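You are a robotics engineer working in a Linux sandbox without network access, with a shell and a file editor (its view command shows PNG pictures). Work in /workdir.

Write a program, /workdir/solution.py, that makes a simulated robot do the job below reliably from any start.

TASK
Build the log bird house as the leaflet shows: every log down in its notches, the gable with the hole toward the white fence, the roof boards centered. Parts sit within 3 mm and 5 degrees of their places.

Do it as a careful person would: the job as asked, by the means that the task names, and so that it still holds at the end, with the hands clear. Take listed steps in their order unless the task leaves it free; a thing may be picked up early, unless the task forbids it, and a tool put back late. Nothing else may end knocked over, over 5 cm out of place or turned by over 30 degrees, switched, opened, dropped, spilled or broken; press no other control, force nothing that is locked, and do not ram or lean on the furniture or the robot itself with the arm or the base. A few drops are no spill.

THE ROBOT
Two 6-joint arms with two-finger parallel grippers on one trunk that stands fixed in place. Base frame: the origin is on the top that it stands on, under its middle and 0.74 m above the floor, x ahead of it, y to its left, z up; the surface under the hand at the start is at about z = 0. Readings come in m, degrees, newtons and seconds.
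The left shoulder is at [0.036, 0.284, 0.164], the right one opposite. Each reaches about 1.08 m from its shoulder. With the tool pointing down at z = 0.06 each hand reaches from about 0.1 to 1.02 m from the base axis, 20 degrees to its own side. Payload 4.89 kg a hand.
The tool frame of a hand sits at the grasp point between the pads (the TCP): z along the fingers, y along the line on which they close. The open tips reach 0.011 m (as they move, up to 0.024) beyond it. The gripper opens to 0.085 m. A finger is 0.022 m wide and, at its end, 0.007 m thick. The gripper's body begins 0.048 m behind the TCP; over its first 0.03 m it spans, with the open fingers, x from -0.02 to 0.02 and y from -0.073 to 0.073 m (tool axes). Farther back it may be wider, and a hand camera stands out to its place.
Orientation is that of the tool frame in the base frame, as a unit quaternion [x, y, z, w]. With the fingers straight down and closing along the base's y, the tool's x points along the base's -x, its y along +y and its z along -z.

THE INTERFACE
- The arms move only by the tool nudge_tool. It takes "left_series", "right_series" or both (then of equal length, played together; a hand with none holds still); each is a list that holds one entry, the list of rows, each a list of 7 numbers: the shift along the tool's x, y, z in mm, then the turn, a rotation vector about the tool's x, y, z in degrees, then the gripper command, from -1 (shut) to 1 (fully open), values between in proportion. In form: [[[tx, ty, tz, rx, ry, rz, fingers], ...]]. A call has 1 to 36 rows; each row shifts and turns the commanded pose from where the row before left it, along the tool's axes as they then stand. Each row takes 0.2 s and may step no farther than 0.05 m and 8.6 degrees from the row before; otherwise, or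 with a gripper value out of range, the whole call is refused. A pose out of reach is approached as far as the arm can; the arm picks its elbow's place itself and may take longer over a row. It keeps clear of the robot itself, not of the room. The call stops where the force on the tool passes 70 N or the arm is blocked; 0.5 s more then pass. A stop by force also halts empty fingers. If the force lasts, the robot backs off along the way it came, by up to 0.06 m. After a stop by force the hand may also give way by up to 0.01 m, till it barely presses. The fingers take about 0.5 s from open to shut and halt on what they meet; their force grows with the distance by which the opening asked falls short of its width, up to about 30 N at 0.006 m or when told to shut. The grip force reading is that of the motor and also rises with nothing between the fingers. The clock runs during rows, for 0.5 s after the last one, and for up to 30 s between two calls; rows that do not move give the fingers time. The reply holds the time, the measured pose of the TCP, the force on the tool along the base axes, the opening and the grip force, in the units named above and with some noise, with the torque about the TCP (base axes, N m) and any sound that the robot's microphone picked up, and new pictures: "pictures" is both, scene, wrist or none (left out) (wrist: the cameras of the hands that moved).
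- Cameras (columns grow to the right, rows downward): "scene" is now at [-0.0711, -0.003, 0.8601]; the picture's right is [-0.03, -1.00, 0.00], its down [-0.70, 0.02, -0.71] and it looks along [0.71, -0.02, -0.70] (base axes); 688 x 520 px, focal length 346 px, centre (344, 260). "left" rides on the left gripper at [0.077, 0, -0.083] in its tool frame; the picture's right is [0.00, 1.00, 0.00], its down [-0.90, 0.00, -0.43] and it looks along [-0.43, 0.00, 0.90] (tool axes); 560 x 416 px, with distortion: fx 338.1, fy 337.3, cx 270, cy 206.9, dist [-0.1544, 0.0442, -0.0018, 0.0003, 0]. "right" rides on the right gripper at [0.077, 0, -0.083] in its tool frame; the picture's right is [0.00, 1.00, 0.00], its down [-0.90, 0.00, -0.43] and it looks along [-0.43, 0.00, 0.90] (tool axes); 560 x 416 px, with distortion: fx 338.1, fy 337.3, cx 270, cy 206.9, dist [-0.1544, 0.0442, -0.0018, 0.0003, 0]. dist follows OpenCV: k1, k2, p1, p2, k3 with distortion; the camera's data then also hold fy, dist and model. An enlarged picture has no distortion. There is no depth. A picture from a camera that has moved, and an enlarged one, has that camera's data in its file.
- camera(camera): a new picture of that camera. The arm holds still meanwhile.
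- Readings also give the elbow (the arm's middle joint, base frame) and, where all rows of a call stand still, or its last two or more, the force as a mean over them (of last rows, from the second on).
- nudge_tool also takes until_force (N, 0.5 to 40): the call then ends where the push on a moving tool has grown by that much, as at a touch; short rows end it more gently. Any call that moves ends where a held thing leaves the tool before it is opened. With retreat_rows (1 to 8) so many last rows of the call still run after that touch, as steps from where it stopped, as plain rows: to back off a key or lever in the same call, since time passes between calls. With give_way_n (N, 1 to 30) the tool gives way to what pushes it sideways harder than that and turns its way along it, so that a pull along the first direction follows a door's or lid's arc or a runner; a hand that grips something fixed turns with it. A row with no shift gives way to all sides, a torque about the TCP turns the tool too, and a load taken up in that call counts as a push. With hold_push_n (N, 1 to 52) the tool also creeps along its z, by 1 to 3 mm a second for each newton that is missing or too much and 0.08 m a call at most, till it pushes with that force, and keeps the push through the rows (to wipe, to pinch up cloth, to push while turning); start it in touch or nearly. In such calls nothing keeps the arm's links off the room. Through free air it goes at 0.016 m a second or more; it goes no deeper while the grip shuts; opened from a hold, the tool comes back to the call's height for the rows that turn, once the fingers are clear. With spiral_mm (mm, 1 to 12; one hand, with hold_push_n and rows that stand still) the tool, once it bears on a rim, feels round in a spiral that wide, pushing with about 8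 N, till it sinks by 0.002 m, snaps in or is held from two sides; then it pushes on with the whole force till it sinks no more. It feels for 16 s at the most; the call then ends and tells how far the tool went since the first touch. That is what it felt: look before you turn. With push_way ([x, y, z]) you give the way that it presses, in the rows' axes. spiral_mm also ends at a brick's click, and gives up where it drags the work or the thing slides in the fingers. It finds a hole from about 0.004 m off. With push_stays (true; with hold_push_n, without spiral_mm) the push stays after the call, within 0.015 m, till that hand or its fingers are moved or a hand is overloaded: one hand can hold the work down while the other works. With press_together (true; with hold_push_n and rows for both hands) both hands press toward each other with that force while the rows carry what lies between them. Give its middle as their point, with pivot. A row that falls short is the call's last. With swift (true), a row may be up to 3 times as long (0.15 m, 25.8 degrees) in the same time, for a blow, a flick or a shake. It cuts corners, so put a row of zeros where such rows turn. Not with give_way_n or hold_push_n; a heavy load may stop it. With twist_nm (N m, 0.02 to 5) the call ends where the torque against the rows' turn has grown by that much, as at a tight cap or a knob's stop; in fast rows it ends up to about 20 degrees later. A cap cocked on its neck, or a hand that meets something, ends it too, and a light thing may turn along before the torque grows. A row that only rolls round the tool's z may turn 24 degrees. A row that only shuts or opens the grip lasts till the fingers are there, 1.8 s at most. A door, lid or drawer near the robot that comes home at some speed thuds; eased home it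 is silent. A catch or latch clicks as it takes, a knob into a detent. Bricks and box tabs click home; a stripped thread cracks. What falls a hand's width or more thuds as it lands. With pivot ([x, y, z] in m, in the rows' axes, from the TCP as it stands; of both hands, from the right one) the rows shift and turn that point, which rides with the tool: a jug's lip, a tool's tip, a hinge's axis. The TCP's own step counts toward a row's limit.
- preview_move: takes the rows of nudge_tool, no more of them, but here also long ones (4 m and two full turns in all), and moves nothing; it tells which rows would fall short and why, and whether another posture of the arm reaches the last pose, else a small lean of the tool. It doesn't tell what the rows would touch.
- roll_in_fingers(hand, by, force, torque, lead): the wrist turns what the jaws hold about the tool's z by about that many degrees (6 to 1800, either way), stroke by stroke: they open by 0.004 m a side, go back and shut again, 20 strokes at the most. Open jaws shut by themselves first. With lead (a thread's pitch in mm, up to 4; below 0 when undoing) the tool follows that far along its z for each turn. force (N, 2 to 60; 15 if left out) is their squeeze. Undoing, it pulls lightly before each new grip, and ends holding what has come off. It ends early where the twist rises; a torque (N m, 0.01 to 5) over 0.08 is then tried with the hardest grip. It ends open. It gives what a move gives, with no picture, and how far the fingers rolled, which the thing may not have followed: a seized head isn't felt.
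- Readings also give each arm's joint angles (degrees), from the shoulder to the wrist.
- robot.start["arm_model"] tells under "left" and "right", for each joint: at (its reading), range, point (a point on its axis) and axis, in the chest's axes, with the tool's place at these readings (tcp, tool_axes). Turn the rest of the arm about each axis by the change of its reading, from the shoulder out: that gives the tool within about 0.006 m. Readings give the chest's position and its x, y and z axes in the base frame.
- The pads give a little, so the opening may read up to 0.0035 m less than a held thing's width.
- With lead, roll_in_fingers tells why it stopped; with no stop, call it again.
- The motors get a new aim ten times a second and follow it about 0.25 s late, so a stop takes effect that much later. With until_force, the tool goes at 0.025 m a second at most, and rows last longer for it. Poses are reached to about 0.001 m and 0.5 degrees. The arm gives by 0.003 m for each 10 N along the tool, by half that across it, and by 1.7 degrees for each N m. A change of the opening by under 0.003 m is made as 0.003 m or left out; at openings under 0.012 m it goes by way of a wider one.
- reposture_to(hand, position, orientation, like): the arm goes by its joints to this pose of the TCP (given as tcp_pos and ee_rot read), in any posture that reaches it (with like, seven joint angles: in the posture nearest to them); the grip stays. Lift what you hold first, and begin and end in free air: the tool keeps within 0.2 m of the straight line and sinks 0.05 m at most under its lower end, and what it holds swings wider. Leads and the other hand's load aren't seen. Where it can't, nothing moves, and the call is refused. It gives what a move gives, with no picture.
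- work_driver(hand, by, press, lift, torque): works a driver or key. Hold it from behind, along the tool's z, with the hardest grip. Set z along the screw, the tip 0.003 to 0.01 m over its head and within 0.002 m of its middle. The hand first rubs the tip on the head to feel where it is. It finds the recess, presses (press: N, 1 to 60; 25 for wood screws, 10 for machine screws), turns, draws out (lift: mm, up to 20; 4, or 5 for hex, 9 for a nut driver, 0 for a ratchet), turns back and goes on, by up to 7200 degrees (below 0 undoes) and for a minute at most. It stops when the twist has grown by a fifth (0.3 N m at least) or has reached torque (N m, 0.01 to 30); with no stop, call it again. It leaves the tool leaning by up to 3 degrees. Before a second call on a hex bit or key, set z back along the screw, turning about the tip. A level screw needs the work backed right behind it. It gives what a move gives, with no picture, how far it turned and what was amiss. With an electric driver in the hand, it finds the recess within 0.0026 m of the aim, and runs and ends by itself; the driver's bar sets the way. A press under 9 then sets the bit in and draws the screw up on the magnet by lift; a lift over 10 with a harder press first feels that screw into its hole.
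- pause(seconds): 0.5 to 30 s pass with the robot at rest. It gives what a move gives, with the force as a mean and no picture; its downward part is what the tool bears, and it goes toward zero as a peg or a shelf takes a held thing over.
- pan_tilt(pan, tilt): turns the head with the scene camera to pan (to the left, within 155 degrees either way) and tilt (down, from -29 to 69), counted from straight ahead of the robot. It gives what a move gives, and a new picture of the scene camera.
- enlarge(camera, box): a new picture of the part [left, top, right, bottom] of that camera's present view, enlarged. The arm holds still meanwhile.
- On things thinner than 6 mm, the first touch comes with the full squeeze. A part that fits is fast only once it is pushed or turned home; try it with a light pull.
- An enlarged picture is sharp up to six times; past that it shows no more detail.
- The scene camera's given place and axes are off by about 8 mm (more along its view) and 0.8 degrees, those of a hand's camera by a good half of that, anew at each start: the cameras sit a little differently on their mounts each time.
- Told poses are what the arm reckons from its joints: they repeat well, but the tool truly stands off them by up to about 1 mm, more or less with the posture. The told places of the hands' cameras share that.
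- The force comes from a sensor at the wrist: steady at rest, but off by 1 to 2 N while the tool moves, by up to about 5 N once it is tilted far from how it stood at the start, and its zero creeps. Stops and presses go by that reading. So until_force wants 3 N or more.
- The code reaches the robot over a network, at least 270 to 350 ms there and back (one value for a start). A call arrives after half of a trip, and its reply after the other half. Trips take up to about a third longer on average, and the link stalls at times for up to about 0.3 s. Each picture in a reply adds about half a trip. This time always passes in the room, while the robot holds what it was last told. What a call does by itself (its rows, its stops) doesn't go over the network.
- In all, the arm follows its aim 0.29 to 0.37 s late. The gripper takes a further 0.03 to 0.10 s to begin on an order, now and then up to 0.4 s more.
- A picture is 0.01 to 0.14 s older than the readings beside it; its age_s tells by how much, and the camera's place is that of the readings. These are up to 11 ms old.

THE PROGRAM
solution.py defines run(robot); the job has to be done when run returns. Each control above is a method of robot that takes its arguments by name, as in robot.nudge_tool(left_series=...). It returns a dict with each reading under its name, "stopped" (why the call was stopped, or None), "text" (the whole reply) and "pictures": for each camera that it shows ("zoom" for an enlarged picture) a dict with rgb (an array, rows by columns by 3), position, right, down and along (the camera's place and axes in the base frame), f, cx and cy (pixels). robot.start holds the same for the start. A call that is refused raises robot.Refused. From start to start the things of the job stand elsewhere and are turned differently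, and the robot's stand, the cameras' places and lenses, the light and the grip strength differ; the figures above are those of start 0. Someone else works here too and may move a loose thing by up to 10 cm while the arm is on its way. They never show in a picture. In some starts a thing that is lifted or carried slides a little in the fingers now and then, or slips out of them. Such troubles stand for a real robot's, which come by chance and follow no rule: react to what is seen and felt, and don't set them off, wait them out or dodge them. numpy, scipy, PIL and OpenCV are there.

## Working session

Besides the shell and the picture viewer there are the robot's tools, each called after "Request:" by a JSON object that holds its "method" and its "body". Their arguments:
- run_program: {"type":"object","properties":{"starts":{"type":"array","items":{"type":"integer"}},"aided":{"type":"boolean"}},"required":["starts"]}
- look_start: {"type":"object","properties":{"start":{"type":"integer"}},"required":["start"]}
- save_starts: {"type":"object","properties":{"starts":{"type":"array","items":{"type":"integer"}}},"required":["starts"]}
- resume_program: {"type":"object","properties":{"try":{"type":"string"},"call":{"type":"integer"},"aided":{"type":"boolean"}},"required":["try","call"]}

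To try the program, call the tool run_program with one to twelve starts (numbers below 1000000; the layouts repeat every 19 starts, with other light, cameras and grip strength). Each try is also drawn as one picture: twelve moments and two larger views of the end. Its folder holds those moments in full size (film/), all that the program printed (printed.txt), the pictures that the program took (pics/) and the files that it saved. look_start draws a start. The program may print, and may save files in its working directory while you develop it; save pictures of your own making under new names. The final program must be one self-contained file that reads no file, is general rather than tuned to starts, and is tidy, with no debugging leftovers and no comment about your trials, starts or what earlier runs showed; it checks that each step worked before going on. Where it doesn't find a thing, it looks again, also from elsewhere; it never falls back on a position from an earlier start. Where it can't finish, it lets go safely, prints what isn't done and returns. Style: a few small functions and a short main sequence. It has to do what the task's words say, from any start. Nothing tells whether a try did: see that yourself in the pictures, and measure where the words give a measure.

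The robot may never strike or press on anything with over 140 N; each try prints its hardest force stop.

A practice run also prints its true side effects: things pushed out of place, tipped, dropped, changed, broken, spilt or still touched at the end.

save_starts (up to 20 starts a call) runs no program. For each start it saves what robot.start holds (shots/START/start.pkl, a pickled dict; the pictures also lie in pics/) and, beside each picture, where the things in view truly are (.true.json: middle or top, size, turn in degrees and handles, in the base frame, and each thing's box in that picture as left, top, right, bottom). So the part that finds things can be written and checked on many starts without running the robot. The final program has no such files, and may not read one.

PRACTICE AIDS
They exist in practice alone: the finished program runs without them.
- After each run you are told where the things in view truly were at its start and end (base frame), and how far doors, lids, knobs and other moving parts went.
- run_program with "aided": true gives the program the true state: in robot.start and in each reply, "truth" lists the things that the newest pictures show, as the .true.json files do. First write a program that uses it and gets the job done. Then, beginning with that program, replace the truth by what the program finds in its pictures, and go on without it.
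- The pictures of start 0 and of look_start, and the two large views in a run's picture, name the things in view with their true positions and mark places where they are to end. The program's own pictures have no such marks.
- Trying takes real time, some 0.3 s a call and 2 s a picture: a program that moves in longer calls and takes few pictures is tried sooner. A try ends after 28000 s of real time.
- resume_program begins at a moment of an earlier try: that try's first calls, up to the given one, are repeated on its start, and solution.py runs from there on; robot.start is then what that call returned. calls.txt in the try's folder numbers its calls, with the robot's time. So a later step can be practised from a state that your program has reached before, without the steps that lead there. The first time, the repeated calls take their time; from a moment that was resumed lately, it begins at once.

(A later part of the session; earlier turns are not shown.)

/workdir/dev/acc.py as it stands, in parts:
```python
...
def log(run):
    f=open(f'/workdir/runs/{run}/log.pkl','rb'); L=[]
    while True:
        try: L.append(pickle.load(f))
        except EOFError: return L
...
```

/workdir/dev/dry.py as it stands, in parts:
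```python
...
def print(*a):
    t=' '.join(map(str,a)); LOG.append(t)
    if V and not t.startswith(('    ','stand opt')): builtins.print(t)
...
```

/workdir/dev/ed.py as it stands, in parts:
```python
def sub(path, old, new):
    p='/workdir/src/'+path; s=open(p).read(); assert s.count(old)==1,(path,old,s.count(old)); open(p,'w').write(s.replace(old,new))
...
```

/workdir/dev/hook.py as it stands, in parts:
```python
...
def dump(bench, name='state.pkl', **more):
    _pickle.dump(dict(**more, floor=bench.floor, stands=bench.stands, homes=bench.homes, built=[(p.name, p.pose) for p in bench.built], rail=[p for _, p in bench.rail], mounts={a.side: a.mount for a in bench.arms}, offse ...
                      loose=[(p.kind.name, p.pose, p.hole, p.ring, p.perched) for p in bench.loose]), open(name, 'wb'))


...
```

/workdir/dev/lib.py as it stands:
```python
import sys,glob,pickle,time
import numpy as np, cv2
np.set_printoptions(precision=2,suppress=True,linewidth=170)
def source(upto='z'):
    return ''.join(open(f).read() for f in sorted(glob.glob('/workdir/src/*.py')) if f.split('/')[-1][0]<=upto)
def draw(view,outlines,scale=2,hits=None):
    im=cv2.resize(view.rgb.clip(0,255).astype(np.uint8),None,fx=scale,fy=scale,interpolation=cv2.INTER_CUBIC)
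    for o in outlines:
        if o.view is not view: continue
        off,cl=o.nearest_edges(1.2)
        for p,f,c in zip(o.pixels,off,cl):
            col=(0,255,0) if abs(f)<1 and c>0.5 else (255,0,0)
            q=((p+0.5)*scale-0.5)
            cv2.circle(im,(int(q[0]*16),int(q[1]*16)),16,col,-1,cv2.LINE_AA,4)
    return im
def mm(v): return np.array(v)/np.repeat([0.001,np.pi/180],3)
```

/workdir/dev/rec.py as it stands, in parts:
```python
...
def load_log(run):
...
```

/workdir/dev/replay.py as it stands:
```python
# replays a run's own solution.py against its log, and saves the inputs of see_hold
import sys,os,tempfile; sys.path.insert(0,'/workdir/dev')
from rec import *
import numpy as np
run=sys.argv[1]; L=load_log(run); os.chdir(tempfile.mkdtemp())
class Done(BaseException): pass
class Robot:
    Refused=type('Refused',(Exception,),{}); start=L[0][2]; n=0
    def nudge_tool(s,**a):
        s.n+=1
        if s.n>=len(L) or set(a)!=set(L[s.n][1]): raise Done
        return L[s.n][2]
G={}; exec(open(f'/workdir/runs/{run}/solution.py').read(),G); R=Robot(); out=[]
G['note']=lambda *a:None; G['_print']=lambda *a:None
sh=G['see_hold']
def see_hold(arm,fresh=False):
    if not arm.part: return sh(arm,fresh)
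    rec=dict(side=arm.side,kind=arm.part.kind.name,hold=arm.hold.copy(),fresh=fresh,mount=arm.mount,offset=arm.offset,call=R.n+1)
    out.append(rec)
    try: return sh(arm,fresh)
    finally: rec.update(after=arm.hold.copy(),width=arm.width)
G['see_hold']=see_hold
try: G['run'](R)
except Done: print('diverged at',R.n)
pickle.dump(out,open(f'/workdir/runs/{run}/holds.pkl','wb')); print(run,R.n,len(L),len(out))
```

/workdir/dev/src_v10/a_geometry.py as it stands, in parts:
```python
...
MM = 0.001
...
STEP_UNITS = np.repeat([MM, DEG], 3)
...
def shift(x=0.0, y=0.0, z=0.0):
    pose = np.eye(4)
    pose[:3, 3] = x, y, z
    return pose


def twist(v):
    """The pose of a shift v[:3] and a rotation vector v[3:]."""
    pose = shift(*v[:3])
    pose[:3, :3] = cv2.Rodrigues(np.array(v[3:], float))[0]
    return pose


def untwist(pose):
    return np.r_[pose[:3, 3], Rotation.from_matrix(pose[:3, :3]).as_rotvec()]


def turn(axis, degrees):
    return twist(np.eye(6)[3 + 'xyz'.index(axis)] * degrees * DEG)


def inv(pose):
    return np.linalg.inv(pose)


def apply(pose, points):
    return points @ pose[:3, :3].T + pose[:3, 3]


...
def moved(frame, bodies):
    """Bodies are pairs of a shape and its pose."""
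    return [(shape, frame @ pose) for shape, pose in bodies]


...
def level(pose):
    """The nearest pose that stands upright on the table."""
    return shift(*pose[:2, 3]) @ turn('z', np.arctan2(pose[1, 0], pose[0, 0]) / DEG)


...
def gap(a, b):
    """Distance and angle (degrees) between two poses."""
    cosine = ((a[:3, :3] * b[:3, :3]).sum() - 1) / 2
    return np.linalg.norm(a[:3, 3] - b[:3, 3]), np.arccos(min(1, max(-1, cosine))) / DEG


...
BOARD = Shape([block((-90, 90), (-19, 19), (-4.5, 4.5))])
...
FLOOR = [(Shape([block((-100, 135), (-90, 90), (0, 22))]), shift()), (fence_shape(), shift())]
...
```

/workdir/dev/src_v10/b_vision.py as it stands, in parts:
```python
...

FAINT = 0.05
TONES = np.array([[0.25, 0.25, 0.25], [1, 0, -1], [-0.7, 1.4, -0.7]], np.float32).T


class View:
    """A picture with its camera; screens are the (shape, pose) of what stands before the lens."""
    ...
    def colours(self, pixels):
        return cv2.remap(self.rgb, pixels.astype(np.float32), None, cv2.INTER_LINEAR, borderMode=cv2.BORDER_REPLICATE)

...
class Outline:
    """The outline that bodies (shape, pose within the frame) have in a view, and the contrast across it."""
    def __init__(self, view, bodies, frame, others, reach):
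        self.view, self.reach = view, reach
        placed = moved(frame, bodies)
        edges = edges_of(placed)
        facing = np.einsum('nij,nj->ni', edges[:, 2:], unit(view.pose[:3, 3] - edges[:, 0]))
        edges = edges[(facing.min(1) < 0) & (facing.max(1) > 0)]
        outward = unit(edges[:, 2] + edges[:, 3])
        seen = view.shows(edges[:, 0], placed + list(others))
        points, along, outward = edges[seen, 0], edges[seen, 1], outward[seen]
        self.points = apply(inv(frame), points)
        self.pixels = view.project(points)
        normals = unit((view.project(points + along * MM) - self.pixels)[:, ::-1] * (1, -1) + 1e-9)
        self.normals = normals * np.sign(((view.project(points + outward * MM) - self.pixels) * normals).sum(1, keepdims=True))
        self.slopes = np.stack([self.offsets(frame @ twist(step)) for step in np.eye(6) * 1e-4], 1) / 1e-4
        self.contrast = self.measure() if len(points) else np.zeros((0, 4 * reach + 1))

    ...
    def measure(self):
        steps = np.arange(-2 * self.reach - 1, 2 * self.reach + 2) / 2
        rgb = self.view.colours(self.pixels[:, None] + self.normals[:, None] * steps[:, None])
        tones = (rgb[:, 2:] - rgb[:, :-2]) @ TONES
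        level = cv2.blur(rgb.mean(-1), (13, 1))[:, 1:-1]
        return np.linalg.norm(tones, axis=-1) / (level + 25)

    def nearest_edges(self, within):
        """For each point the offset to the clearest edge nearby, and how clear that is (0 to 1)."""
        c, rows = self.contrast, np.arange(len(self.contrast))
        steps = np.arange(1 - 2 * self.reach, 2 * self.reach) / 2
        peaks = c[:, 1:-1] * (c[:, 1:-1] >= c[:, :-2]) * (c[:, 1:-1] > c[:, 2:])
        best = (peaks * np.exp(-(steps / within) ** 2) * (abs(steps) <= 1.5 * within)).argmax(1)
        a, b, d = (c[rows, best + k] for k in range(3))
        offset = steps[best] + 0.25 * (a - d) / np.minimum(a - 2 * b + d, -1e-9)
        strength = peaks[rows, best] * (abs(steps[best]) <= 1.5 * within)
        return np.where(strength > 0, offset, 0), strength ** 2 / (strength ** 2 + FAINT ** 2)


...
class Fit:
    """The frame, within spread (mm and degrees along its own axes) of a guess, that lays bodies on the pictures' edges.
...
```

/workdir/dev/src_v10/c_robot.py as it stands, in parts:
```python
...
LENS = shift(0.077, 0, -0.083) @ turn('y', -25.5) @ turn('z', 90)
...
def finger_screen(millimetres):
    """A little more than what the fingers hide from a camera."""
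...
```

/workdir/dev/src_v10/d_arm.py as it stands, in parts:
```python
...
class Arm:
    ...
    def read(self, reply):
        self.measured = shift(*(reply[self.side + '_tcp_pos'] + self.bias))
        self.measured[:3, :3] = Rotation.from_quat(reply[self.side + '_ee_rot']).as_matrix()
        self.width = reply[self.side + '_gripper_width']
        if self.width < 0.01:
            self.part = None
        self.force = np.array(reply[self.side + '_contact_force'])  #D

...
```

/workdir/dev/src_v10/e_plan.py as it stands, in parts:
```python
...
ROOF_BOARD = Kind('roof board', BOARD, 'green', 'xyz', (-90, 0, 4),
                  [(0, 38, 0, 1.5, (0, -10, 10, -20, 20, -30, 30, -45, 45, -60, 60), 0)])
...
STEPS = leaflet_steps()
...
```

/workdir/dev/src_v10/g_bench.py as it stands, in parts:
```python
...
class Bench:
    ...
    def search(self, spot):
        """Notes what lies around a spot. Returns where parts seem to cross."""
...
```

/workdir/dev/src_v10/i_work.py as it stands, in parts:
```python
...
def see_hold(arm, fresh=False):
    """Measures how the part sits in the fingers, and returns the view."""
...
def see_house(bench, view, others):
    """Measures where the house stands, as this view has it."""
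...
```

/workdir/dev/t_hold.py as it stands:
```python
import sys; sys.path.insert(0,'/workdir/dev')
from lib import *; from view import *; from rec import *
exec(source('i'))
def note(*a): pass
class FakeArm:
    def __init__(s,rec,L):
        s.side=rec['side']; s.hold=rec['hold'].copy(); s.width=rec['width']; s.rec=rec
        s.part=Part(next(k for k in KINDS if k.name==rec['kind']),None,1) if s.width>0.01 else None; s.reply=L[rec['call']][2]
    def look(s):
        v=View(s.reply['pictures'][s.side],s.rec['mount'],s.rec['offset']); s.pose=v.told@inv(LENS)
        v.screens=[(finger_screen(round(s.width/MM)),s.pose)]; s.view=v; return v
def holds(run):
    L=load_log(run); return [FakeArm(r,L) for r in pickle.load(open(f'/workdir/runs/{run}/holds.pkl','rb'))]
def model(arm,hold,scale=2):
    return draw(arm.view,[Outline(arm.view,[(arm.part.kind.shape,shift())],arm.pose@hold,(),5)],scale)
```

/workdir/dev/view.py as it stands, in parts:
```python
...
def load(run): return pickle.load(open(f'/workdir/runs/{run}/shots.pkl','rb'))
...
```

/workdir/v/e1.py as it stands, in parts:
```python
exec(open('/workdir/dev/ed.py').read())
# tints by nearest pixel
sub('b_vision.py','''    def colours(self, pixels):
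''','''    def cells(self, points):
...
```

```bash
cd /workdir; cat > dev/acc3.py <<'E'
exec(open('/workdir/dev/acc.py').read().split('for run in sys.argv')[0])
import re
def pose(r,s):
    p=shift(*r[s+'_tcp_pos']); p[:3,:3]=Rotation.from_quat(r[s+'_ee_rot']).as_matrix(); return p
out=[]
for run in sys.argv[1:]:
    L=log(run); P=pickle.load(open(f'/workdir/runs/{run}/puts.pkl','rb'))
    things=[t for _,_,r in L[P[-1]['last']:] for t in r.get('truth') or []]
    for p in P:
        if 'board' not in p['name']: continue
        s=p['side']; ds=[n for n in range(p['first'],p['last']+1) if L[n][1].get('until_force')==4]
        if not ds: continue
        n=ds[-1]; a=pose(L[n-1][2],s); c=a.copy()
        for k in (n,n+1):
            for row in L[k][1][s+'_series'][0]: c=c@twist(np.array(row[:6])*STEP_UNITS)
        m=pose(L[n+1][2],s); F=p['floor']; sg=np.sign(F[0,0])
        ctr=apply(F@p['pose'],np.zeros(3)); est=(F@p['pose'])
        held=[t for t in L[n-1][2]['truth'] if 'board' in t['name'] and np.linalg.norm(np.array(t['centre'])-(a@p['hold'])[:3,3])<0.008]
        end=[t for t in things if 'board' in t['name'] and np.linalg.norm(np.array(t['centre'])-ctr)<0.008][-1]
        pic=L[n-1][2]['pictures'][s]; told=shift(*(pic['position']+p['offset'])); told[:3,:3]=Rotation.from_matrix(np.column_stack([pic['right'],pic['down'],pic['along']])).as_matrix()
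        G=inv(p['hold']); he=((np.array(held[0]['centre'])-(told@inv(LENS)@p['hold'])[:3,3])@F[:3,:3]*(sg,sg,1)/MM) if held else None
        print(run[9:],p['name'][:5],s[0],'s %3.0f tilt %3.0f'%(G[0,3]/MM,np.degrees(np.arcsin(-G[0,2]))),'track',((m@p['hold'])[:3,3]-(c@p['hold'])[:3,3])@F[:3,:3]*(sg,sg,1)/MM,'true-est held',he,'end-est %.1f'%(((np.array(end['centre'])-ctr)@F[:3,:3])[0]*sg/MM))
E
python3 dev/acc3.py $(ls -d runs/026_* | xargs -n1 basename) | sort -k7,7n
```

```text
3801 lower l s -38 tilt -35 track [0.  0.  0.6] true-est held None end-est -1.1
3804 upper l s -48 tilt -35 track [-0.5 -0.4 -0.3] true-est held None end-est -2.3
3800 upper l s -22 tilt -25 track [ 0.4 -0.2 -0.1] true-est held None end-est 0.2
3801 upper l s -42 tilt -25 track [-0.   0.9 -1.3] true-est held None end-est -1.9
3802 upper l s -32 tilt -25 track [-0.5  0.4 -0.5] true-est held None end-est -1.4
3803 lower l s -41 tilt -25 track [ 0.5  0.1 -0.1] true-est held None end-est -0.7
3805 upper l s -23 tilt -25 track [ 1.   0.1 -0.3] true-est held None end-est -0.3
3815 lower l s -43 tilt -25 track [ 0.1 -0.3  0.2] true-est held None end-est -1.2
3801 upper l s -36 tilt -16 track [0.2 0.2 0.6] true-est held None end-est -0.1
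3803 upper l s -68 tilt -16 track [-0.5 -0.4 -0.1] true-est held None end-est -2.0
3807 upper l s -15 tilt -16 track [-0.5 -0.5 -0.3] true-est held None end-est -1.5
3813 upper l s -37 tilt -16 track [0.2 0.8 0.3] true-est held None end-est -0.3
3815 lower l s -37 tilt -16 track [0.1 0.1 0.5] true-est held None end-est -0.2
3800 lower l s -32 tilt  -8 track [ 0.5 -0.4  0.5] true-est held None end-est 0.7
3802 lower l s -21 tilt  -8 track [ 0.5 -0.4  0.5] true-est held None end-est -0.0
3807 lower l s -32 tilt  -8 track [ 0.1 -0.5  0.1] true-est held None end-est 0.3
3809 lower l s -32 tilt  -8 track [0.1 0.1 0.4] true-est held None end-est -1.0
3813 lower l s -23 tilt  -8 track [-0.1 -0.3  0.2] true-est held None end-est 0.6
3800 upper l s -10 tilt  -0 track [-0.6  0.2  0.6] true-est held None end-est -0.9
3802 upper l s  -9 tilt  -0 track [-0.2 -0.4 -0.1] true-est held None end-est 0.6
3803 lower l s -11 tilt   0 track [-0.2  0.1  0.4] true-est held None end-est -0.8
3803 upper l s -10 tilt   0 track [-0.   0.2  0.3] true-est held None end-est -0.2
3804 lower l s -11 tilt  -0 track [-0.3 -0.2  0.6] true-est held None end-est -0.1
3804 lower r s -10 tilt   0 track [-0.6 -0.2 -0.1] true-est held None end-est -1.0
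3804 upper l s -11 tilt   0 track [ 0.2  0.4 -0.3] true-est held None end-est -0.0
3805 lower l s -11 tilt  -0 track [-0.3 -0.2  0.1] true-est held None end-est 0.3
3805 upper l s -11 tilt  -0 track [-0.3  0.4 -0.6] true-est held None end-est -0.4
3807 lower r s  -9 tilt  -0 track [ 0.2 -0.1 -0.3] true-est held None end-est 0.4
3807 upper l s -10 tilt   0 track [ 0.1 -0.1 -0.5] true-est held None end-est 0.5
3809 lower r s -10 tilt   0 track [ 0.5 -0.2  0. ] true-est held None end-est 0.4
3809 upper l s -10 tilt   0 track [ 0.1 -0.2  0.3] true-est held None end-est -0.3
3809 upper r s -10 tilt  -0 track [ 0.1  0.1 -0. ] true-est held None end-est -0.1
3811 lower l s -10 tilt  -0 track [-0.3  0.4 -0.1] true-est held [-0.  -0.  -0.2] end-est -1.7
3811 upper l s -10 tilt  -0 track [-0.1 -0.1 -0.8] true-est held None end-est -1.2
3811 upper r s  -9 tilt   0 track [ 0.3  0.3 -0.2] true-est held None end-est 0.3
3815 upper l s -11 tilt   0 track [-0.4  0.6 -0.1] true-est held None end-est -0.1
3802 lower r s  -3 tilt  16 track [-0.3 -0.9 -0.1] true-est held None end-est 0.0
3801 lower l s  12 tilt  25 track [-0.1 -0.5 -0.4] true-est held None end-est 0.1
3813 lower l s  26 tilt  35 track [-0.3 -0.7 -0.6] true-est held None end-est 0.5
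3813 upper l s  17 tilt  35 track [-0.3  0.2 -0.1] true-est held None end-est -0.5
3805 lower l s  27 tilt  37 track [-0.3  0.  -0.2] true-est held None end-est 1.2
3800 lower l s  17 tilt  38 track [ 0.1 -0.5  0.3] true-est held None end-est 0.7
3811 lower l s  83 tilt  47 track [-0.1 -0.7  1.3] true-est held None end-est 0.7Traceback (most recent call last):
  File "/workdir/dev/acc3.py", line 20, in <module>
    pic=L[n-1][2]['pictures'][s]; told=shift(*(pic['position']+p['offset'])); told[:3,:3]=Rotation.from_matrix(np.column_stack([pic['right'],pic['down'],pic['along']])).as_matrix()
        ~~~~~~~~~~~~~~~~~~~~~^^^
KeyError: 'left'
```

```bash
cd /workdir; for r in 3804 3803; do tail -22 runs/026_start$r/out.txt | grep -A12 "^upper" | tail -14 | cut -c1-150; ls runs/026_start$r/n*.jpg | tail -14 | xargs -n1 basename | tr '\n' ' '; echo; done
```

```text
n146_house.jpg n147_seated.jpg n148_take.jpg n149_held.jpg n150_held.jpg n151_house.jpg n152_held.jpg n153_house.jpg n154_house.jpg n155_seated.jpg n156_seated.jpg n157_seated.jpg n158_seated.jpg n159_seated.jpg 
n200_house.jpg n201_seated.jpg n202_take.jpg n203_held.jpg n204_held.jpg n205_house.jpg n206_held.jpg n207_house.jpg n208_house.jpg n209_seated.jpg n210_seated.jpg n211_seated.jpg n212_seated.jpg n213_seated.jpg 
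```

```bash
cd /workdir; for r in 3804 3803; do grep -A13 "^upper" runs/026_start$r/out.txt | tail -14 | cut -c1-150; done; python3 - <<'E'
import cv2,numpy as np
r=lambda s,n: cv2.imread(f'/workdir/runs/026_start{s}/{n}.jpg')
im=np.vstack([np.hstack([r(3804,n) for n in ('n149_held','n152_held','n155_seated')]),np.hstack([r(3803,n) for n in ('n203_held','n206_held','n209_seated')])])
cv2.imwrite('/workdir/v/a.png',cv2.resize(im,None,fx=.62,fy=.62,interpolation=cv2.INTER_AREA))
E
```

```text
upper roof board call 448
  cost 11.7 
  take left roof board [903.9 202.1 -15.2] -30/-35 lean 0
    match 0.89 [-1.39 -0.3  -0.13  0.    0.05 -0.52]
    width 38.1 None
    held 0.83 w 38.1 [ 1.73  0.44 -0.93 -0.01 -0.09 -0.2 ] [52. 50. 46. 46.]
  put left upper roof board [  0. -32. 140.]
    held 0.78 w 38.1 [-0.09  0.21 -0.11  0.   -0.08  0.18] [43. 37. 33. 24.]
    house 0.61 [837.2 -28.9  -1.2] [-0.08  0.06  0.01]
    held 0.66 w 38.1 [ 0.27 -0.04  0.06  0.   -0.04  0.07] [25. 19. 15.  7.]
    house 0.61 [837.3 -28.5  -1.2] [ 0.01  0.06 -0.03]
    down None short 2.7 [ 0.1  0.9 -0.6]
    home short 0.0 [ 0.2  0.8 -0.2]
    house 0.60 [837.3 -28.6  -1.2] [-0.05 -0.04 -0.09]
upper roof board call 590
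  cost 8.0 
  take left roof board [906.2 346.9  -0.5] -60/-16 lean 0
    match 0.92 [ 0.25  0.69 -0.08 -0.    0.04 -0.04]
    width 38.1 None
    held 0.87 w 38.1 [ 0.8  -0.04 -0.89 -0.   -0.01 -0.06] [58. 52. 52. 48.]
  put left upper roof board [  0. -32. 140.]
    held 0.77 w 38.1 [ 0.18 -0.07 -0.22  0.   -0.02  0.06] [42. 35. 31. 22.]
    house 0.70 [819.2  47.3   1.5] [-1.18 -0.06  0.04]
    held 0.81 w 38.1 [-0.05  0.   -0.03 -0.   -0.03 -0.03] [47. 40. 37. 29.]
    house 0.69 [819.2  47.3   1.5] [-1.03 -0.11  0.05]
    down None short 3.0 [-0.3  0.2 -0.3]
    home short 0.0 [-0.5  0.7  0.5]
    house 0.69 [819.3  47.3   1.5] [-0.85 -0.07 -0.04]
```

View /workdir/v/a.png

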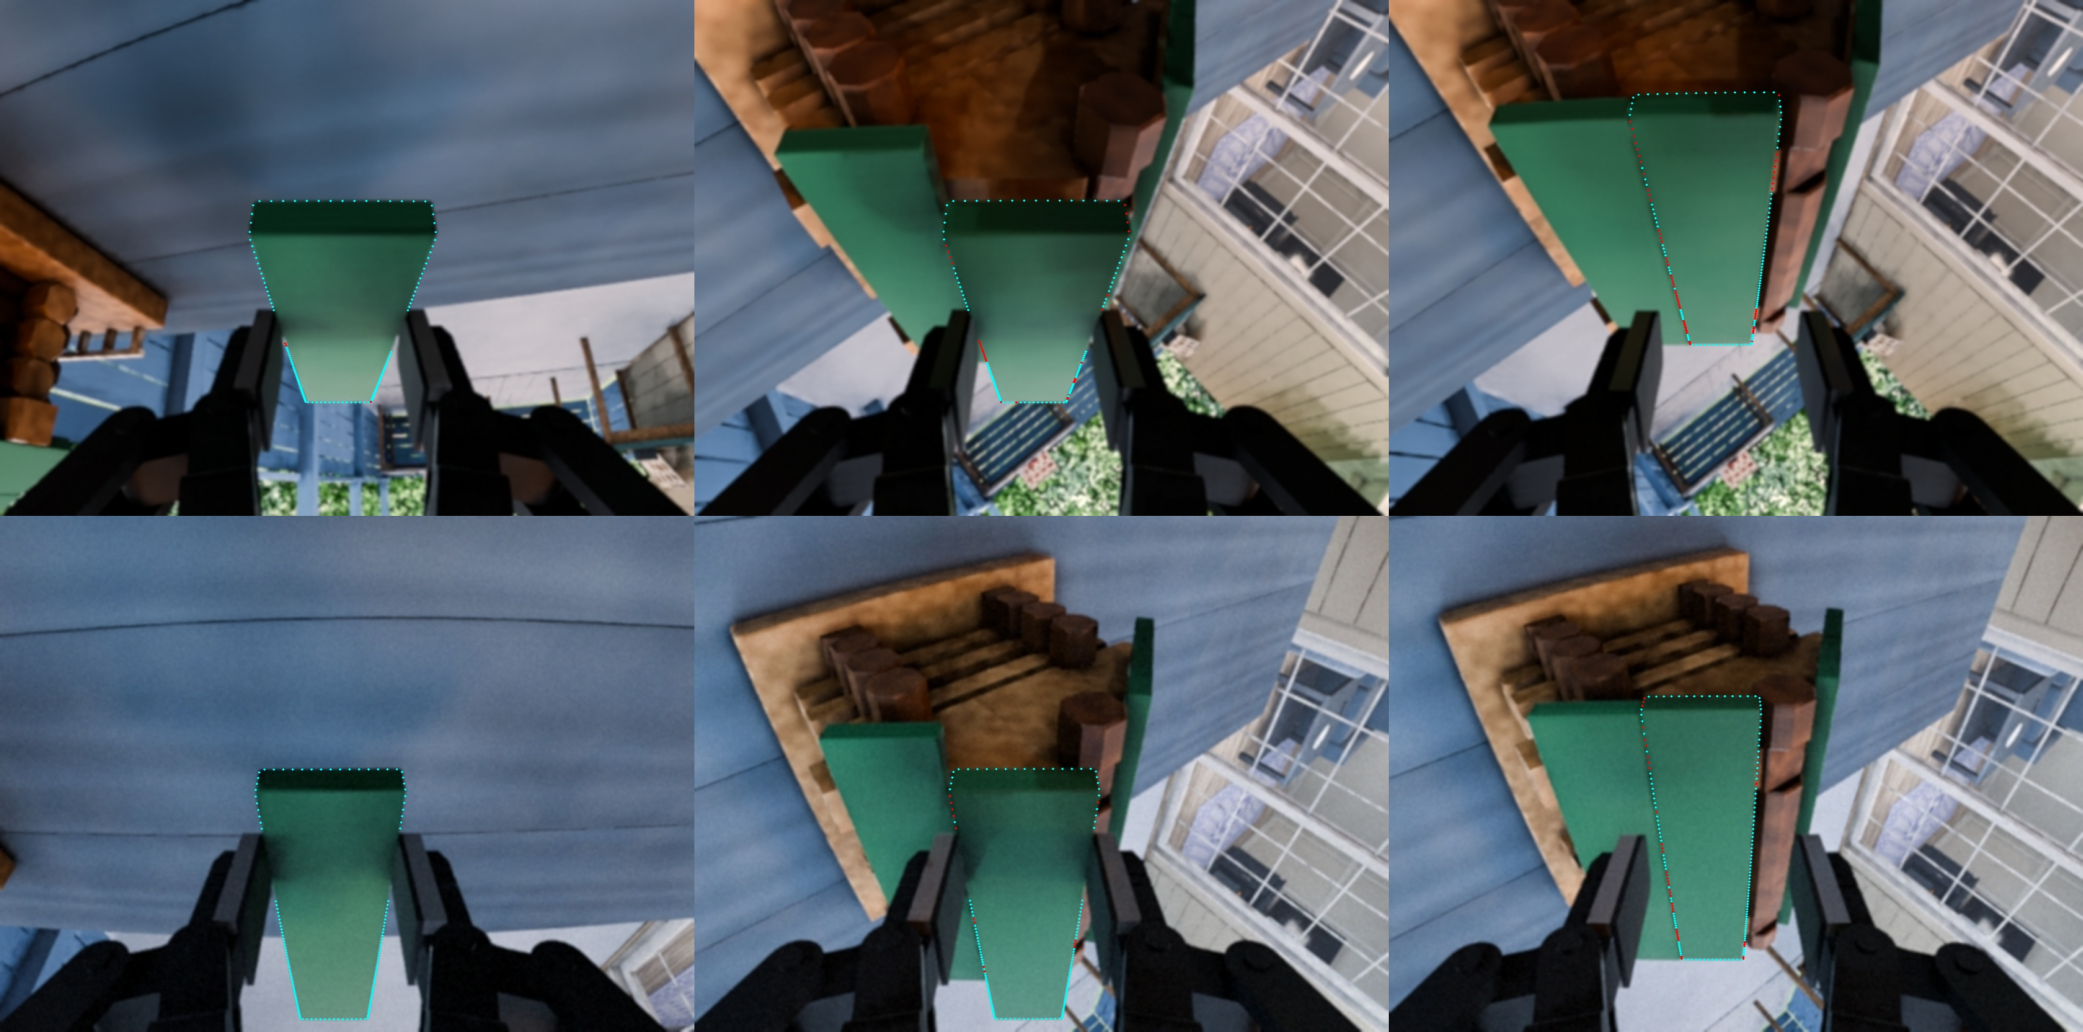

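```bash
cd /workdir; cat > dev/t_bias.py <<'E'
exec(open('/workdir/dev/t_hold.py').read())
np.set_printoptions(precision=2,suppress=True,linewidth=170)
def peak(c):
    k=c[:,1:-1].argmax(1); r=np.arange(len(c)); a,b,d=(c[r,k+i] for i in range(3))
    return (k+1-(c.shape[1]-1)/2)/2+0.25*(a-d)/np.minimum(a-2*b+d,-1e-9)
for run in sys.argv[1:]:
    rows=[]; groups={}
    for a in holds(run):
        if not a.part: continue
        v=a.look(); r=a.rec
        if r['fresh']: key=r['call']; h0=r['after']
        elif gap(r['after'],h0)[0]>0.8*MM: continue
        # the same hold seen against other backgrounds: the same model points, measured in each picture
        o=Outline(v,[(a.part.kind.shape,shift())],a.pose@h0,(),3) if r['fresh'] else o
        steps=np.arange(-7,8)/2; rgb=v.colours(o.pixels[:,None]+o.normals[:,None]*steps[:,None])
        def grad(x): return np.linalg.norm((x[:,2:]-x[:,:-2])@TONES,axis=-1)
        raw=cv2.GaussianBlur((a.reply['pictures'][a.side]['rgb'].astype(np.float32)/255)**2.2*255,(0,0),0.7)
        lin=cv2.remap(raw,(o.pixels[:,None]+o.normals[:,None]*steps[:,None]).astype(np.float32),None,cv2.INTER_LINEAR)
        wide=v.colours(o.pixels[:,None]+o.normals[:,None]*(np.arange(-13,14)/2)[:,None]); lev=cv2.blur(wide.mean(-1),(13,1))[:,7:-7]
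        A=grad(rgb)/(lev+25); ratio=np.log((rgb[:,-2:].mean((1,2))+10)/(rgb[:,:2].mean((1,2))+10))
        groups.setdefault(key,[]).append(np.c_[peak(A),peak(grad(rgb)),peak(grad(lin)),ratio,A.max(1)])
    for g in groups.values():
        for m in g[1:2]:
            ok=(np.minimum(m[:,4],g[0][:,4])>0.1)&(abs(m[:,0])<1.5)&(abs(g[0][:,0])<1.5); rows.append((m-g[0])[ok])
    d=np.concatenate(rows)
    print(run,len(d),'bias px per log ratio A,B,C',np.array([least_squares(lambda p:d[:,k]-p[0]*d[:,3]-p[1],[0,0],loss='soft_l1',f_scale=.2).x[0] for k in range(3)]),'mad',np.median(abs(d[:,:3]),0))
E
python3 dev/t_bias.py 023_start988 023_start990 023_start993 023_start997 023_start1001 023_start1005 021_start190 021_start204
```

```text
023_start988 1354 bias px per log ratio A,B,C [-0.25 -0.12  0.09] mad [0.12 0.1  0.13]
023_start990 1423 bias px per log ratio A,B,C [-0.34 -0.21  0.1 ] mad [0.15 0.11 0.11]
023_start993 932 bias px per log ratio A,B,C [-0.39 -0.17  0.1 ] mad [0.16 0.12 0.12]
023_start997 1409 bias px per log ratio A,B,C [-0.48 -0.29  0.07] mad [0.19 0.14 0.13]
023_start1001 1465 bias px per log ratio A,B,C [-0.28 -0.14  0.13] mad [0.13 0.1  0.12]
023_start1005 1396 bias px per log ratio A,B,C [-0.38 -0.21  0.13] mad [0.15 0.12 0.11]
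021_start190 1125 bias px per log ratio A,B,C [-0.28 -0.12  0.16] mad [0.13 0.1  0.12]
021_start204 1076 bias px per log ratio A,B,C [-0.32 -0.15  0.07] mad [0.15 0.11 0.14]
```

```bash
cd /workdir; python3 - <<'E'
exec(open('/workdir/dev/ed.py').read())
sub('b_vision.py',"""        self.contrast = self.measure() if len(points) else np.zeros((0, 4 * reach + 1))""","""        self.contrast, self.brightness = self.measure() if len(points) else np.zeros((2, 0, 4 * reach + 1))""")
sub('b_vision.py',"""        level = cv2.blur(rgb.mean(-1), (13, 1))[:, 1:-1]
        return np.linalg.norm(tones, axis=-1) / (level + 25)
""","""        brightness = cv2.blur(rgb.mean(-1), (13, 1))[:, 1:-1] + 25
        return np.linalg.norm(tones, axis=-1) / brightness, brightness
""")
sub('b_vision.py',"""        offset = steps[best] + 0.25 * (a - d) / np.minimum(a - 2 * b + d, -1e-9)
""","""        offset = steps[best] + 0.25 * (a - d) / np.minimum(a - 2 * b + d, -1e-9)
        offset += GLARE * np.log(self.brightness[rows, best + 2] / self.brightness[rows, best])
""")
sub('b_vision.py',"FAINT = 0.05\n","FAINT = 0.05\nGLARE = 3.0  # an edge seems to lie toward its dark side, by so many pixels for each step in log brightness per pixel\n")
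E
cat > dev/t_bias2.py <<'E'
exec(open('/workdir/dev/t_hold.py').read())
np.set_printoptions(precision=2,suppress=True,linewidth=170)
for run in sys.argv[1:]:
    rows=[]; groups={}
    for a in holds(run):
        if not a.part: continue
        v=a.look(); r=a.rec
        if r['fresh']: key=r['call']; h0=r['after']; o=Outline(v,[(a.part.kind.shape,shift())],a.pose@h0,(),5)
        elif gap(r['after'],h0)[0]>0.8*MM: continue
        o.view=v; o.contrast,o.brightness=o.measure(); cols=[]
        for GLARE in (0,2,3,4): f,c=o.nearest_edges(1.2); cols.append(f)
        rgb=v.colours(o.pixels[:,None]+o.normals[:,None]*(np.arange(-7,8)/2)[:,None])
        groups.setdefault(key,[]).append(np.c_[np.array(cols).T,np.log((rgb[:,-2:].mean((1,2))+10)/(rgb[:,:2].mean((1,2))+10)),c])
    for g in groups.values():
        for m in g[1:2]: rows.append((m-g[0])[np.minimum(m[:,5],g[0][:,5])>0.8])
    d=np.concatenate(rows)
    print(run,len(d),np.array([least_squares(lambda p:d[:,k]-p[0]*d[:,4]-p[1],[0,0],loss='soft_l1',f_scale=.2).x[0] for k in range(4)]),'mad',np.median(abs(d[:,:4]),0)*100)
E
python3 dev/t_bias2.py 023_start988 023_start990 023_start993 023_start997 023_start1001 023_start1005 021_start190 021_start204
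```

```text
023_start988 1399 [-0.25 -0.03  0.08  0.19] mad [12.44 11.61 13.38 15.59]
023_start990 1461 [-0.33 -0.1   0.02  0.14] mad [14.51 11.54 12.69 15.13]
023_start993 968 [-0.38 -0.15 -0.04  0.07] mad [16.35 12.24 12.26 14.36]
023_start997 1444 [-0.48 -0.25 -0.13 -0.01] mad [20.07 13.77 13.43 14.17]
023_start1001 1521 [-0.28 -0.05  0.06  0.18] mad [12.74 10.87 12.04 14.62]
023_start1005 1488 [-0.37 -0.13 -0.01  0.11] mad [15.27 14.25 15.7  16.98]
021_start190 1153 [-0.28 -0.06  0.05  0.17] mad [13.13 10.64 12.43 14.71]
021_start204 1111 [-0.32 -0.09  0.02  0.13] mad [15.19 11.73 12.77 14.75]
```

```bash
cd /workdir; sed -i 's/^GLARE = 3.0/GLARE = 2.8/' src/b_vision.py; python3 - <<'E'
s=open('/workdir/dev/replay.py').read()
s=s.replace("try: G['run'](R)\nexcept Done: print('diverged at',R.n)","""cal=G['calibrate']; cals=[]
def calibrate(views,frame): cals.append(([v.tag for v in views],frame.copy())); return cal(views,frame)
G['calibrate']=calibrate
try: G['run'](R)
except (Done,AttributeError): print('ended at',R.n)
pickle.dump(cals,open(f'/workdir/runs/{run}/cals.pkl','wb'))""")
open('/workdir/dev/replay.py','w').write(s)
E
export OMP_NUM_THREADS=1 OPENBLAS_NUM_THREADS=1; time (ls -d runs/026_* | xargs -n1 basename | xargs -P2 -n1 python3 dev/replay.py 2>&1 | tr '\n' ';')
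```

```text
Still running in the background as job /tmp/bash_jobs.1000/64794c628433 (pid 13502).
```

```bash
cd /workdir; cat > dev/t_acc.py <<'E'
# what the boards' lengthwise error would have been with other settings of the vision code
exec(open('/workdir/dev/t_hold.py').read())
import builtins,re,types
np.set_printoptions(precision=1,suppress=True,linewidth=170); print=lambda *a:None
places=[p for s in STEPS for p in s]; res=[]
for run in sys.argv[1:]:
    L=load_log(run); P=pickle.load(open(f'/workdir/runs/{run}/puts.pkl','rb')); C=pickle.load(open(f'/workdir/runs/{run}/cals.pkl','rb')); H=holds(run)
    things=[t for _,_,r in L[P[-1]['last']:] for t in r.get('truth') or []]
    fl=[t for t in things if t['name']=='bird house floor'][-1]; floor=shift(*fl['centre'][:2])@turn('z',fl['yaw']-90)@shift(-0.0175); sg=np.sign(floor[0,0])
    out={}
    for GLARE in (0,2.8):
        mounts={}
        for tags,frame in C:
            vs=[]
            for n,side,mount,offset,width in tags:
                v=View(L[n][2]['pictures'][side],mount,offset); v.screens=[(finger_screen(round(width/MM)),v.told@inv(LENS))]; vs.append(v)
            mounts[side]=calibrate(vs,frame)[0]
        for i,p in enumerate(P):
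            if 'board' not in p['name']: continue
            ds=[n for n in range(p['first'],p['last']+1) if L[n][1].get('until_force')==4]
            if not ds: continue
            chain=[a for a in H if a.rec['call']<ds[-1]]; k=max(j for j,a in enumerate(chain) if a.rec['fresh']); hold=chain[k].rec['hold']
            for a in chain[k:]: a.hold=hold; a.rec['mount']=mounts[a.side]; v=see_hold(a,a.rec['fresh']); hold=a.hold
            built={q['pose'].tobytes() for q in P[:i]}-{p['pose'].tobytes()}
            b=types.SimpleNamespace(floor=p['floor'],house=lambda:FLOOR+[(q.kind.shape,q.pose) for q in places if q.pose.tobytes() in built])
            see_house(b,v,[(BOARD,a.pose@hold)])
            c=apply(floor@p['pose'],np.zeros(3)); d=[np.array(x['centre'])-c for x in things if 'board' in x['name'] and np.linalg.norm(np.array(x['centre'])-c)<0.008]
            G=inv(hold); out.setdefault(i,[np.degrees(np.arcsin(-G[0,2])),(d[-1]@floor[:3,:3])[0]*sg/MM]).append((inv(b.floor)@a.pose@hold)[0,3]/MM*sg)
    for o in out.values(): res.append([o[0],o[1],o[1]-(o[3]-o[2])])
    builtins.print(run,*[np.array(r) for r in res[-len(out):]],flush=True)
res=np.array(res); builtins.print('mean',res.mean(0),'rms %.2f %.2f'%tuple(np.sqrt((res[:,1:]**2).mean(0))))
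E
sleep 120; cat /tmp/bash_jobs.1000/64794c628433/stdout
```

```text
(no output)
```

```bash
cd /workdir; while [ ! -f /tmp/bash_jobs.1000/64794c628433/rc ]; do sleep 5; done; cat /tmp/bash_jobs.1000/64794c628433/stdout; export OMP_NUM_THREADS=1 OPENBLAS_NUM_THREADS=1; R=($(ls -d runs/026_* | xargs -n1 basename)); python3 dev/t_acc.py ${R[@]:0:6} > /tmp/a1 2>&1 & python3 dev/t_acc.py ${R[@]:6:6} > /tmp/a2 2>&1; wait; cat /tmp/a1 /tmp/a2
```

```text
ended at 487;026_start3801 487 497 61;ended at 559;026_start3800 559 569 59;ended at 567;026_start3802 567 577 63;ended at 493;026_start3804 493 503 59;ended at 636;026_start3803 636 646 61;ended at 511;026_start3807 511 521 58;ended at 533;026_start3805 533 543 62;ended at 492;026_start3809 492 502 59;ended at 549;026_start3811 549 559 60;ended at 470;026_start3813 470 480 59;ended at 585;026_start3817 585 595 62;ended at 543;026_start3815 543 553 63;Traceback (most recent call last):
  File "/workdir/dev/t_acc.py", line 26, in <module>
    see_house(b,v,[(BOARD,a.pose@hold)])
    ~~~~~~~~~^^^^^^^^^^^^^^^^^^^^^^^^^^^
  File "<string>", line 1637, in see_house
NameError: name 'xyyaw' is not defined
Traceback (most recent call last):
  File "/workdir/dev/t_acc.py", line 26, in <module>
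    see_house(b,v,[(BOARD,a.pose@hold)])
    ~~~~~~~~~^^^^^^^^^^^^^^^^^^^^^^^^^^^
  File "<string>", line 1637, in see_house
NameError: name 'xyyaw' is not defined
```

```bash
cd /workdir; sed -i 's/print=lambda \*a:None$/xyyaw=print=lambda *a:None/' dev/t_acc.py; export OMP_NUM_THREADS=1 OPENBLAS_NUM_THREADS=1; R=($(ls -d runs/026_* | xargs -n1 basename)); python3 dev/t_acc.py ${R[@]:0:6} > /tmp/a1 2>&1 & python3 dev/t_acc.py ${R[@]:6:6} > /tmp/a2 2>&1; wait; cat /tmp/a1 /tmp/a2
```

```text
026_start3800 [-8.   0.7  0.7] [37.8  0.3  0.1] [-0.1 -0.9 -0.6] [-24.9  -0.2  -0.2]
026_start3801 [25.1  0.3  0.3] [-34.9  -1.3  -1.2] [-16.1  -0.2  -0. ] [-24.8  -1.8  -1.6]
026_start3802 [-8.   1.2  1.2] [16.   0.9  0.8] [-0.   1.8  1.8] [-24.8  -0.7  -0.6]
026_start3803 [ 0.  -0.4 -0.4] [-25.2  -1.7  -1.5] [ 0.  -0.4 -0.5] [-15.9  -2.6  -2.4]
026_start3804 [ 0.  -1.4 -1.3] [-0.   0.4  0.4] [ 0.1 -0.1 -0.1] [-34.8  -1.9  -1.8]
026_start3805 [-0.1  0.5  0.6] [36.6  1.5  1.4] [-0.  -0.5 -0.3] [-24.8   0.5   0.7]
mean [-5.3 -0.2 -0.2] rms 1.15 1.06
026_start3807 [-8.   0.5  0.6] [-0.1  1.5  0.9] [0.  0.5 0.5] [-16.   -0.5  -0.3]
026_start3809 [-7.9 -0.   0. ] [0.1 1.7 1.8] [0.  0.6 0.5] [-0.   1.2  1.3]
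026_start3811 [-0.  -0.4 -0.3] [46.7  0.3  0.2] [-0.  -0.4 -0.3] [0.  0.4 0.3]
026_start3813 [35.  -0.7 -0.9] [-7.8  0.6  0.6] [-15.8  -0.4  -0.4] [35.  -0.6 -1. ]
026_start3815 [-16.1  -1.1  -1. ] [-25.1  -2.2  -2.1] [ 0.  -2.1 -2.1] [25.  -0.4 -0.5]
026_start3817 [-7.9 -0.5 -0.4] [35.  -1.5 -1.5] [ 0.1 -0.5 -0.5] [-25.   -0.5  -0.5]
mean [ 2.  -0.2 -0.2] rms 0.98 0.97
```

```bash
cd /workdir; cat > dev/t_acc2.py <<'E'
exec(open('/workdir/dev/t_hold.py').read())
import builtins,re,types
np.set_printoptions(precision=1,suppress=True,linewidth=170); xyyaw=print=lambda *a:None
places=[p for s in STEPS for p in s]
for run in sys.argv[1:]:
    L=load_log(run); P=pickle.load(open(f'/workdir/runs/{run}/puts.pkl','rb')); H=holds(run)
    things=[t for _,_,r in L[P[-1]['last']:] for t in r.get('truth') or []]
    fl=[t for t in things if t['name']=='bird house floor'][-1]; floor=shift(*fl['centre'][:2])@turn('z',fl['yaw']-90)@shift(-0.0175); sg=np.sign(floor[0,0])
    for i,p in enumerate(P):
        if 'board' not in p['name']: continue
        ds=[n for n in range(p['first'],p['last']+1) if L[n][1].get('until_force')==4]
        if not ds: continue
        chain=[a for a in H if a.rec['call']<ds[-1]]; k=max(j for j,a in enumerate(chain) if a.rec['fresh']); hold=h0=chain[k].rec['hold']
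        for a in chain[k:]: a.hold=hold; v=see_hold(a,a.rec['fresh']); hold=a.hold
        built={q['pose'].tobytes() for q in P[:i]}-{p['pose'].tobytes()}; B=[q for q in places if q.pose.tobytes() in built]
        wood=FLOOR+[(q.kind.shape,q.pose) for q in B if q.kind is not ROOF_BOARD]; green=[(q.kind.shape,q.pose) for q in B if q.kind is ROOF_BOARD]
        F=level(p['floor']); held=[(BOARD,a.pose@hold)]
        fits=[Fit([v],wood+green,F,(5,5,.7,.15,.15,2),held),Fit([v],wood,F,(5,5,.7,.15,.15,2),held+moved(F,green)),Fit([v],wood,F,(5,5,2,.4,.4,2),held+moved(F,green))]
        c=apply(floor@p['pose'],np.zeros(3)); d=[np.array(x['centre'])-c for x in things if 'board' in x['name'] and np.linalg.norm(np.array(x['centre'])-c)<0.008]
        rel=np.array([(inv(f.pose)@a.pose@hold@np.r_[0,0,0,1])[0]/MM*sg for f in fits]); e=(d[-1]@floor[:3,:3])[0]*sg/MM
        G=inv(hold); dh=untwist(inv(h0)@hold)/STEP_UNITS; way=np.sign((a.pose@hold)[0,0])
        builtins.print(run[9:],p['name'][:5],'%+d'%np.sign(c[1]-floor[1,3]),p['side'][0],'tilt %3.0f'%np.degrees(np.arcsin(-G[0,2])),'err',e-(rel-rel[0]),'match',np.array([f.match*100 for f in fits[:2]]).round(),'hold moved %.1f z %.1f'%(dh[0]*way,dh[2]),'house z',np.array([f.pose[2,3]/MM for f in fits]),flush=True)
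E
export OMP_NUM_THREADS=1 OPENBLAS_NUM_THREADS=1; R=($(ls -d runs/026_* | xargs -n1 basename)); python3 dev/t_acc2.py ${R[@]:0:6} > /tmp/a1 2>&1 & python3 dev/t_acc2.py ${R[@]:6:6} > /tmp/a2 2>&1; wait; cat /tmp/a1 /tmp/a2 | sort -k6,6n; python3 - <<'E'
import re,numpy as np
d=np.array([[float(x) for x in re.search(r'err \[(.*?)\]',l)[1].split()] for f in ('/tmp/a1','/tmp/a2') for l in open(f)]); print(d.mean(0),np.sqrt((d**2).mean(0)))
E
```

```text
3801 lower -1 l tilt -35 err [-1.3 -1.3 -1.3] match [66. 66.] hold moved 1.5 z -0.7 house z [-0.3 -0.3 -0.3]
3804 upper -1 l tilt -35 err [-1.9 -2.7 -3.3] match [61. 57.] hold moved 1.7 z -1.0 house z [0.1 1.1 1.7]
3800 upper -1 l tilt -25 err [-0.2  0.4 -0.6] match [87. 82.] hold moved 0.5 z -0.3 house z [ 0.5 -1.1  1.6]
3801 upper -1 l tilt -25 err [-1.8 -2.1 -2. ] match [72. 76.] hold moved 0.7 z -0.5 house z [-0.7 -0.2 -0.2]
3802 upper -1 l tilt -25 err [-0.7 -1.2 -1.1] match [69. 73.] hold moved 1.0 z -0.8 house z [-0.1  0.5  0.7]
3803 lower -1 l tilt -25 err [-1.7 -1.7 -1.5] match [64. 65.] hold moved 0.2 z -1.1 house z [-0.9 -0.8 -1. ]
3805 upper -1 l tilt -25 err [0.5 0.2 0.3] match [62. 75.] hold moved 1.7 z -1.8 house z [-0.4  0.8  0.8]
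3815 lower -1 l tilt -25 err [-2.2 -2.1 -2.2] match [58. 60.] hold moved 1.7 z -1.8 house z [-0.2 -0.3 -0.2]
3817 upper -1 l tilt -25 err [-0.5  0.7  0.3] match [73. 74.] hold moved 0.0 z -0.3 house z [0.2 0.5 0.9]
3801 upper +1 l tilt -16 err [-0.2 -0.3 -0.3] match [73. 70.] hold moved -1.1 z -1.5 house z [0.  0.3 0.2]
3803 upper -1 l tilt -16 err [-2.6 -2.8 -2.4] match [70. 68.] hold moved 0.6 z -0.9 house z [-0.8 -0.6 -0.9]
3807 upper -1 l tilt -16 err [-0.5 -0.6 -1. ] match [77. 76.] hold moved -1.2 z -0.5 house z [0.2 0.4 0.5]
3813 upper +1 l tilt -16 err [-0.4 -0.6 -0.8] match [82. 79.] hold moved 0.2 z -0.1 house z [0.  0.1 0.2]
3815 lower +1 l tilt -16 err [-1.1 -1.1 -1.1] match [66. 66.] hold moved 0.3 z -1.1 house z [0.  0.  0.1]
3800 lower +1 l tilt  -8 err [0.7 0.7 0.6] match [78. 78.] hold moved -1.5 z 0.4 house z [-0.2 -0.2 -0. ]
3802 lower +1 l tilt  -8 err [1.2 1.2 1.2] match [73. 73.] hold moved -1.6 z -0.4 house z [-0.2 -0.2 -0.3]
3807 lower +1 l tilt  -8 err [0.5 0.5 0.4] match [77. 77.] hold moved -1.1 z -0.2 house z [0.3 0.3 0.4]
3809 lower +1 l tilt  -8 err [-0.  -0.  -0.1] match [72. 72.] hold moved -1.5 z -0.1 house z [-0.6 -0.6 -0.5]
3813 lower +1 l tilt  -8 err [0.6 0.6 0.5] match [80. 80.] hold moved 0.3 z 0.2 house z [0.3 0.3 0.5]
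3817 lower +1 l tilt  -8 err [-0.5 -0.5 -0.4] match [75. 75.] hold moved -1.0 z -0.3 house z [0.3 0.3 0.3]
3800 upper +1 l tilt  -0 err [-0.9 -0.9 -0.6] match [82. 79.] hold moved -0.4 z -0.8 house z [ 0.  -0.2  0.2]
3802 upper +1 l tilt   0 err [1.8 1.5 1.5] match [85. 81.] hold moved -0.7 z -0.6 house z [0.1 0.3 0.3]
3803 lower +1 l tilt   0 err [-0.4 -0.4 -0.2] match [73. 73.] hold moved 0.6 z -1.2 house z [0.3 0.3 0.2]
3803 upper +1 l tilt   0 err [-0.4 -0.5 -0.6] match [79. 76.] hold moved -0.3 z -1.0 house z [0.2 0.5 0.6]
3804 lower +1 l tilt  -0 err [0.4 0.4 0.4] match [76. 76.] hold moved 0.4 z -0.7 house z [-0.5 -0.5 -0.6]
3804 lower -1 r tilt   0 err [-1.4 -1.4 -1.5] match [67. 67.] hold moved 0.4 z -0.2 house z [-0.2 -0.2  0.2]
3804 upper +1 l tilt   0 err [-0.1 -0.1 -0.1] match [76. 79.] hold moved 0.5 z -1.1 house z [-0.4 -0.  -0.1]
3805 lower +1 l tilt  -0 err [0.5 0.5 0.6] match [67. 67.] hold moved 0.5 z -0.6 house z [0.1 0.1 0. ]
3805 upper +1 l tilt   0 err [-0.5 -1.7 -1.6] match [72. 71.] hold moved 0.7 z -1.4 house z [-0.3 -0.1 -0.3]
3807 lower -1 r tilt  -0 err [1.5 1.5 1.5] match [62. 62.] hold moved -0.5 z -1.6 house z [-0.2 -0.2 -0.2]
3807 upper +1 l tilt   0 err [0.5 0.7 0.6] match [83. 81.] hold moved -0.0 z -0.5 house z [0.4 0.3 0.3]
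3809 lower -1 r tilt   0 err [1.7 1.7 1.9] match [74. 74.] hold moved -0.4 z -0.8 house z [0.8 0.8 0.7]
3809 upper +1 l tilt   0 err [0.6 0.  0.4] match [76. 67.] hold moved -0.5 z -0.7 house z [-0.5 -0.7  0.7]
3809 upper -1 r tilt  -0 err [1.2 0.6 1. ] match [81. 82.] hold moved 0.1 z -0.1 house z [0.7 1.4 1.2]
3811 lower +1 l tilt   0 err [-0.4 -0.4 -0.3] match [73. 73.] hold moved 0.4 z 0.0 house z [-0.3 -0.3 -0.2]
3811 upper +1 l tilt  -0 err [-0.4  0.5  0.6] match [79. 75.] hold moved 0.4 z -0.9 house z [0.2 0.2 0.3]
3811 upper -1 r tilt   0 err [0.4 0.3 0.4] match [87. 83.] hold moved -0.7 z -0.0 house z [-0.2  0.   0.2]
3815 upper +1 l tilt   0 err [-2.1 -1.9 -1.8] match [74. 76.] hold moved 0.5 z -1.5 house z [-0.1  0.2  0.1]
3817 upper +1 l tilt   0 err [-0.5 -0.3  0.6] match [79. 77.] hold moved 0.3 z -0.7 house z [0.5 0.6 0.4]
3802 lower -1 r tilt  16 err [0.9 0.9 1.2] match [74. 73.] hold moved 0.7 z -0.3 house z [-0.3 -0.3 -0.1]
3801 lower +1 l tilt  25 err [0.3 0.3 0.8] match [63. 63.] hold moved 0.8 z -0.6 house z [0.4 0.4 0.5]
3815 upper -1 l tilt  25 err [-0.4 -0.4  0. ] match [64. 66.] hold moved -0.3 z -1.1 house z [1.4 1.6 1.9]
3813 lower -1 l tilt  35 err [-0.7 -0.7 -0.7] match [69. 69.] hold moved -0.3 z 0.1 house z [0.5 0.5 0.6]
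3813 upper -1 l tilt  35 err [-0.6 -0.8 -0.9] match [75. 82.] hold moved 1.0 z -0.4 house z [-0.2  0.4  0.3]
3817 lower -1 r tilt  35 err [-1.5 -1.5 -1.5] match [68. 69.] hold moved 0.4 z -0.9 house z [-0.4 -0.4 -0.4]
3805 lower -1 l tilt  37 err [1.5 1.5 1.5] match [70. 72.] hold moved 0.0 z -3.4 house z [-0.5 -0.4 -0.2]
3800 lower -1 l tilt  38 err [0.3 0.3 0.3] match [77. 76.] hold moved -0.5 z -3.1 house z [0.5 0.5 0.7]
3811 lower -1 l tilt  45 err [0.3 0.3 0.4] match [71. 71.] hold moved 0.2 z -1.1 house z [-0.8 -0.8 -0.6]
[-0.21875    -0.26458333 -0.22708333] [1.0648748  1.12980456 1.15983117]
```

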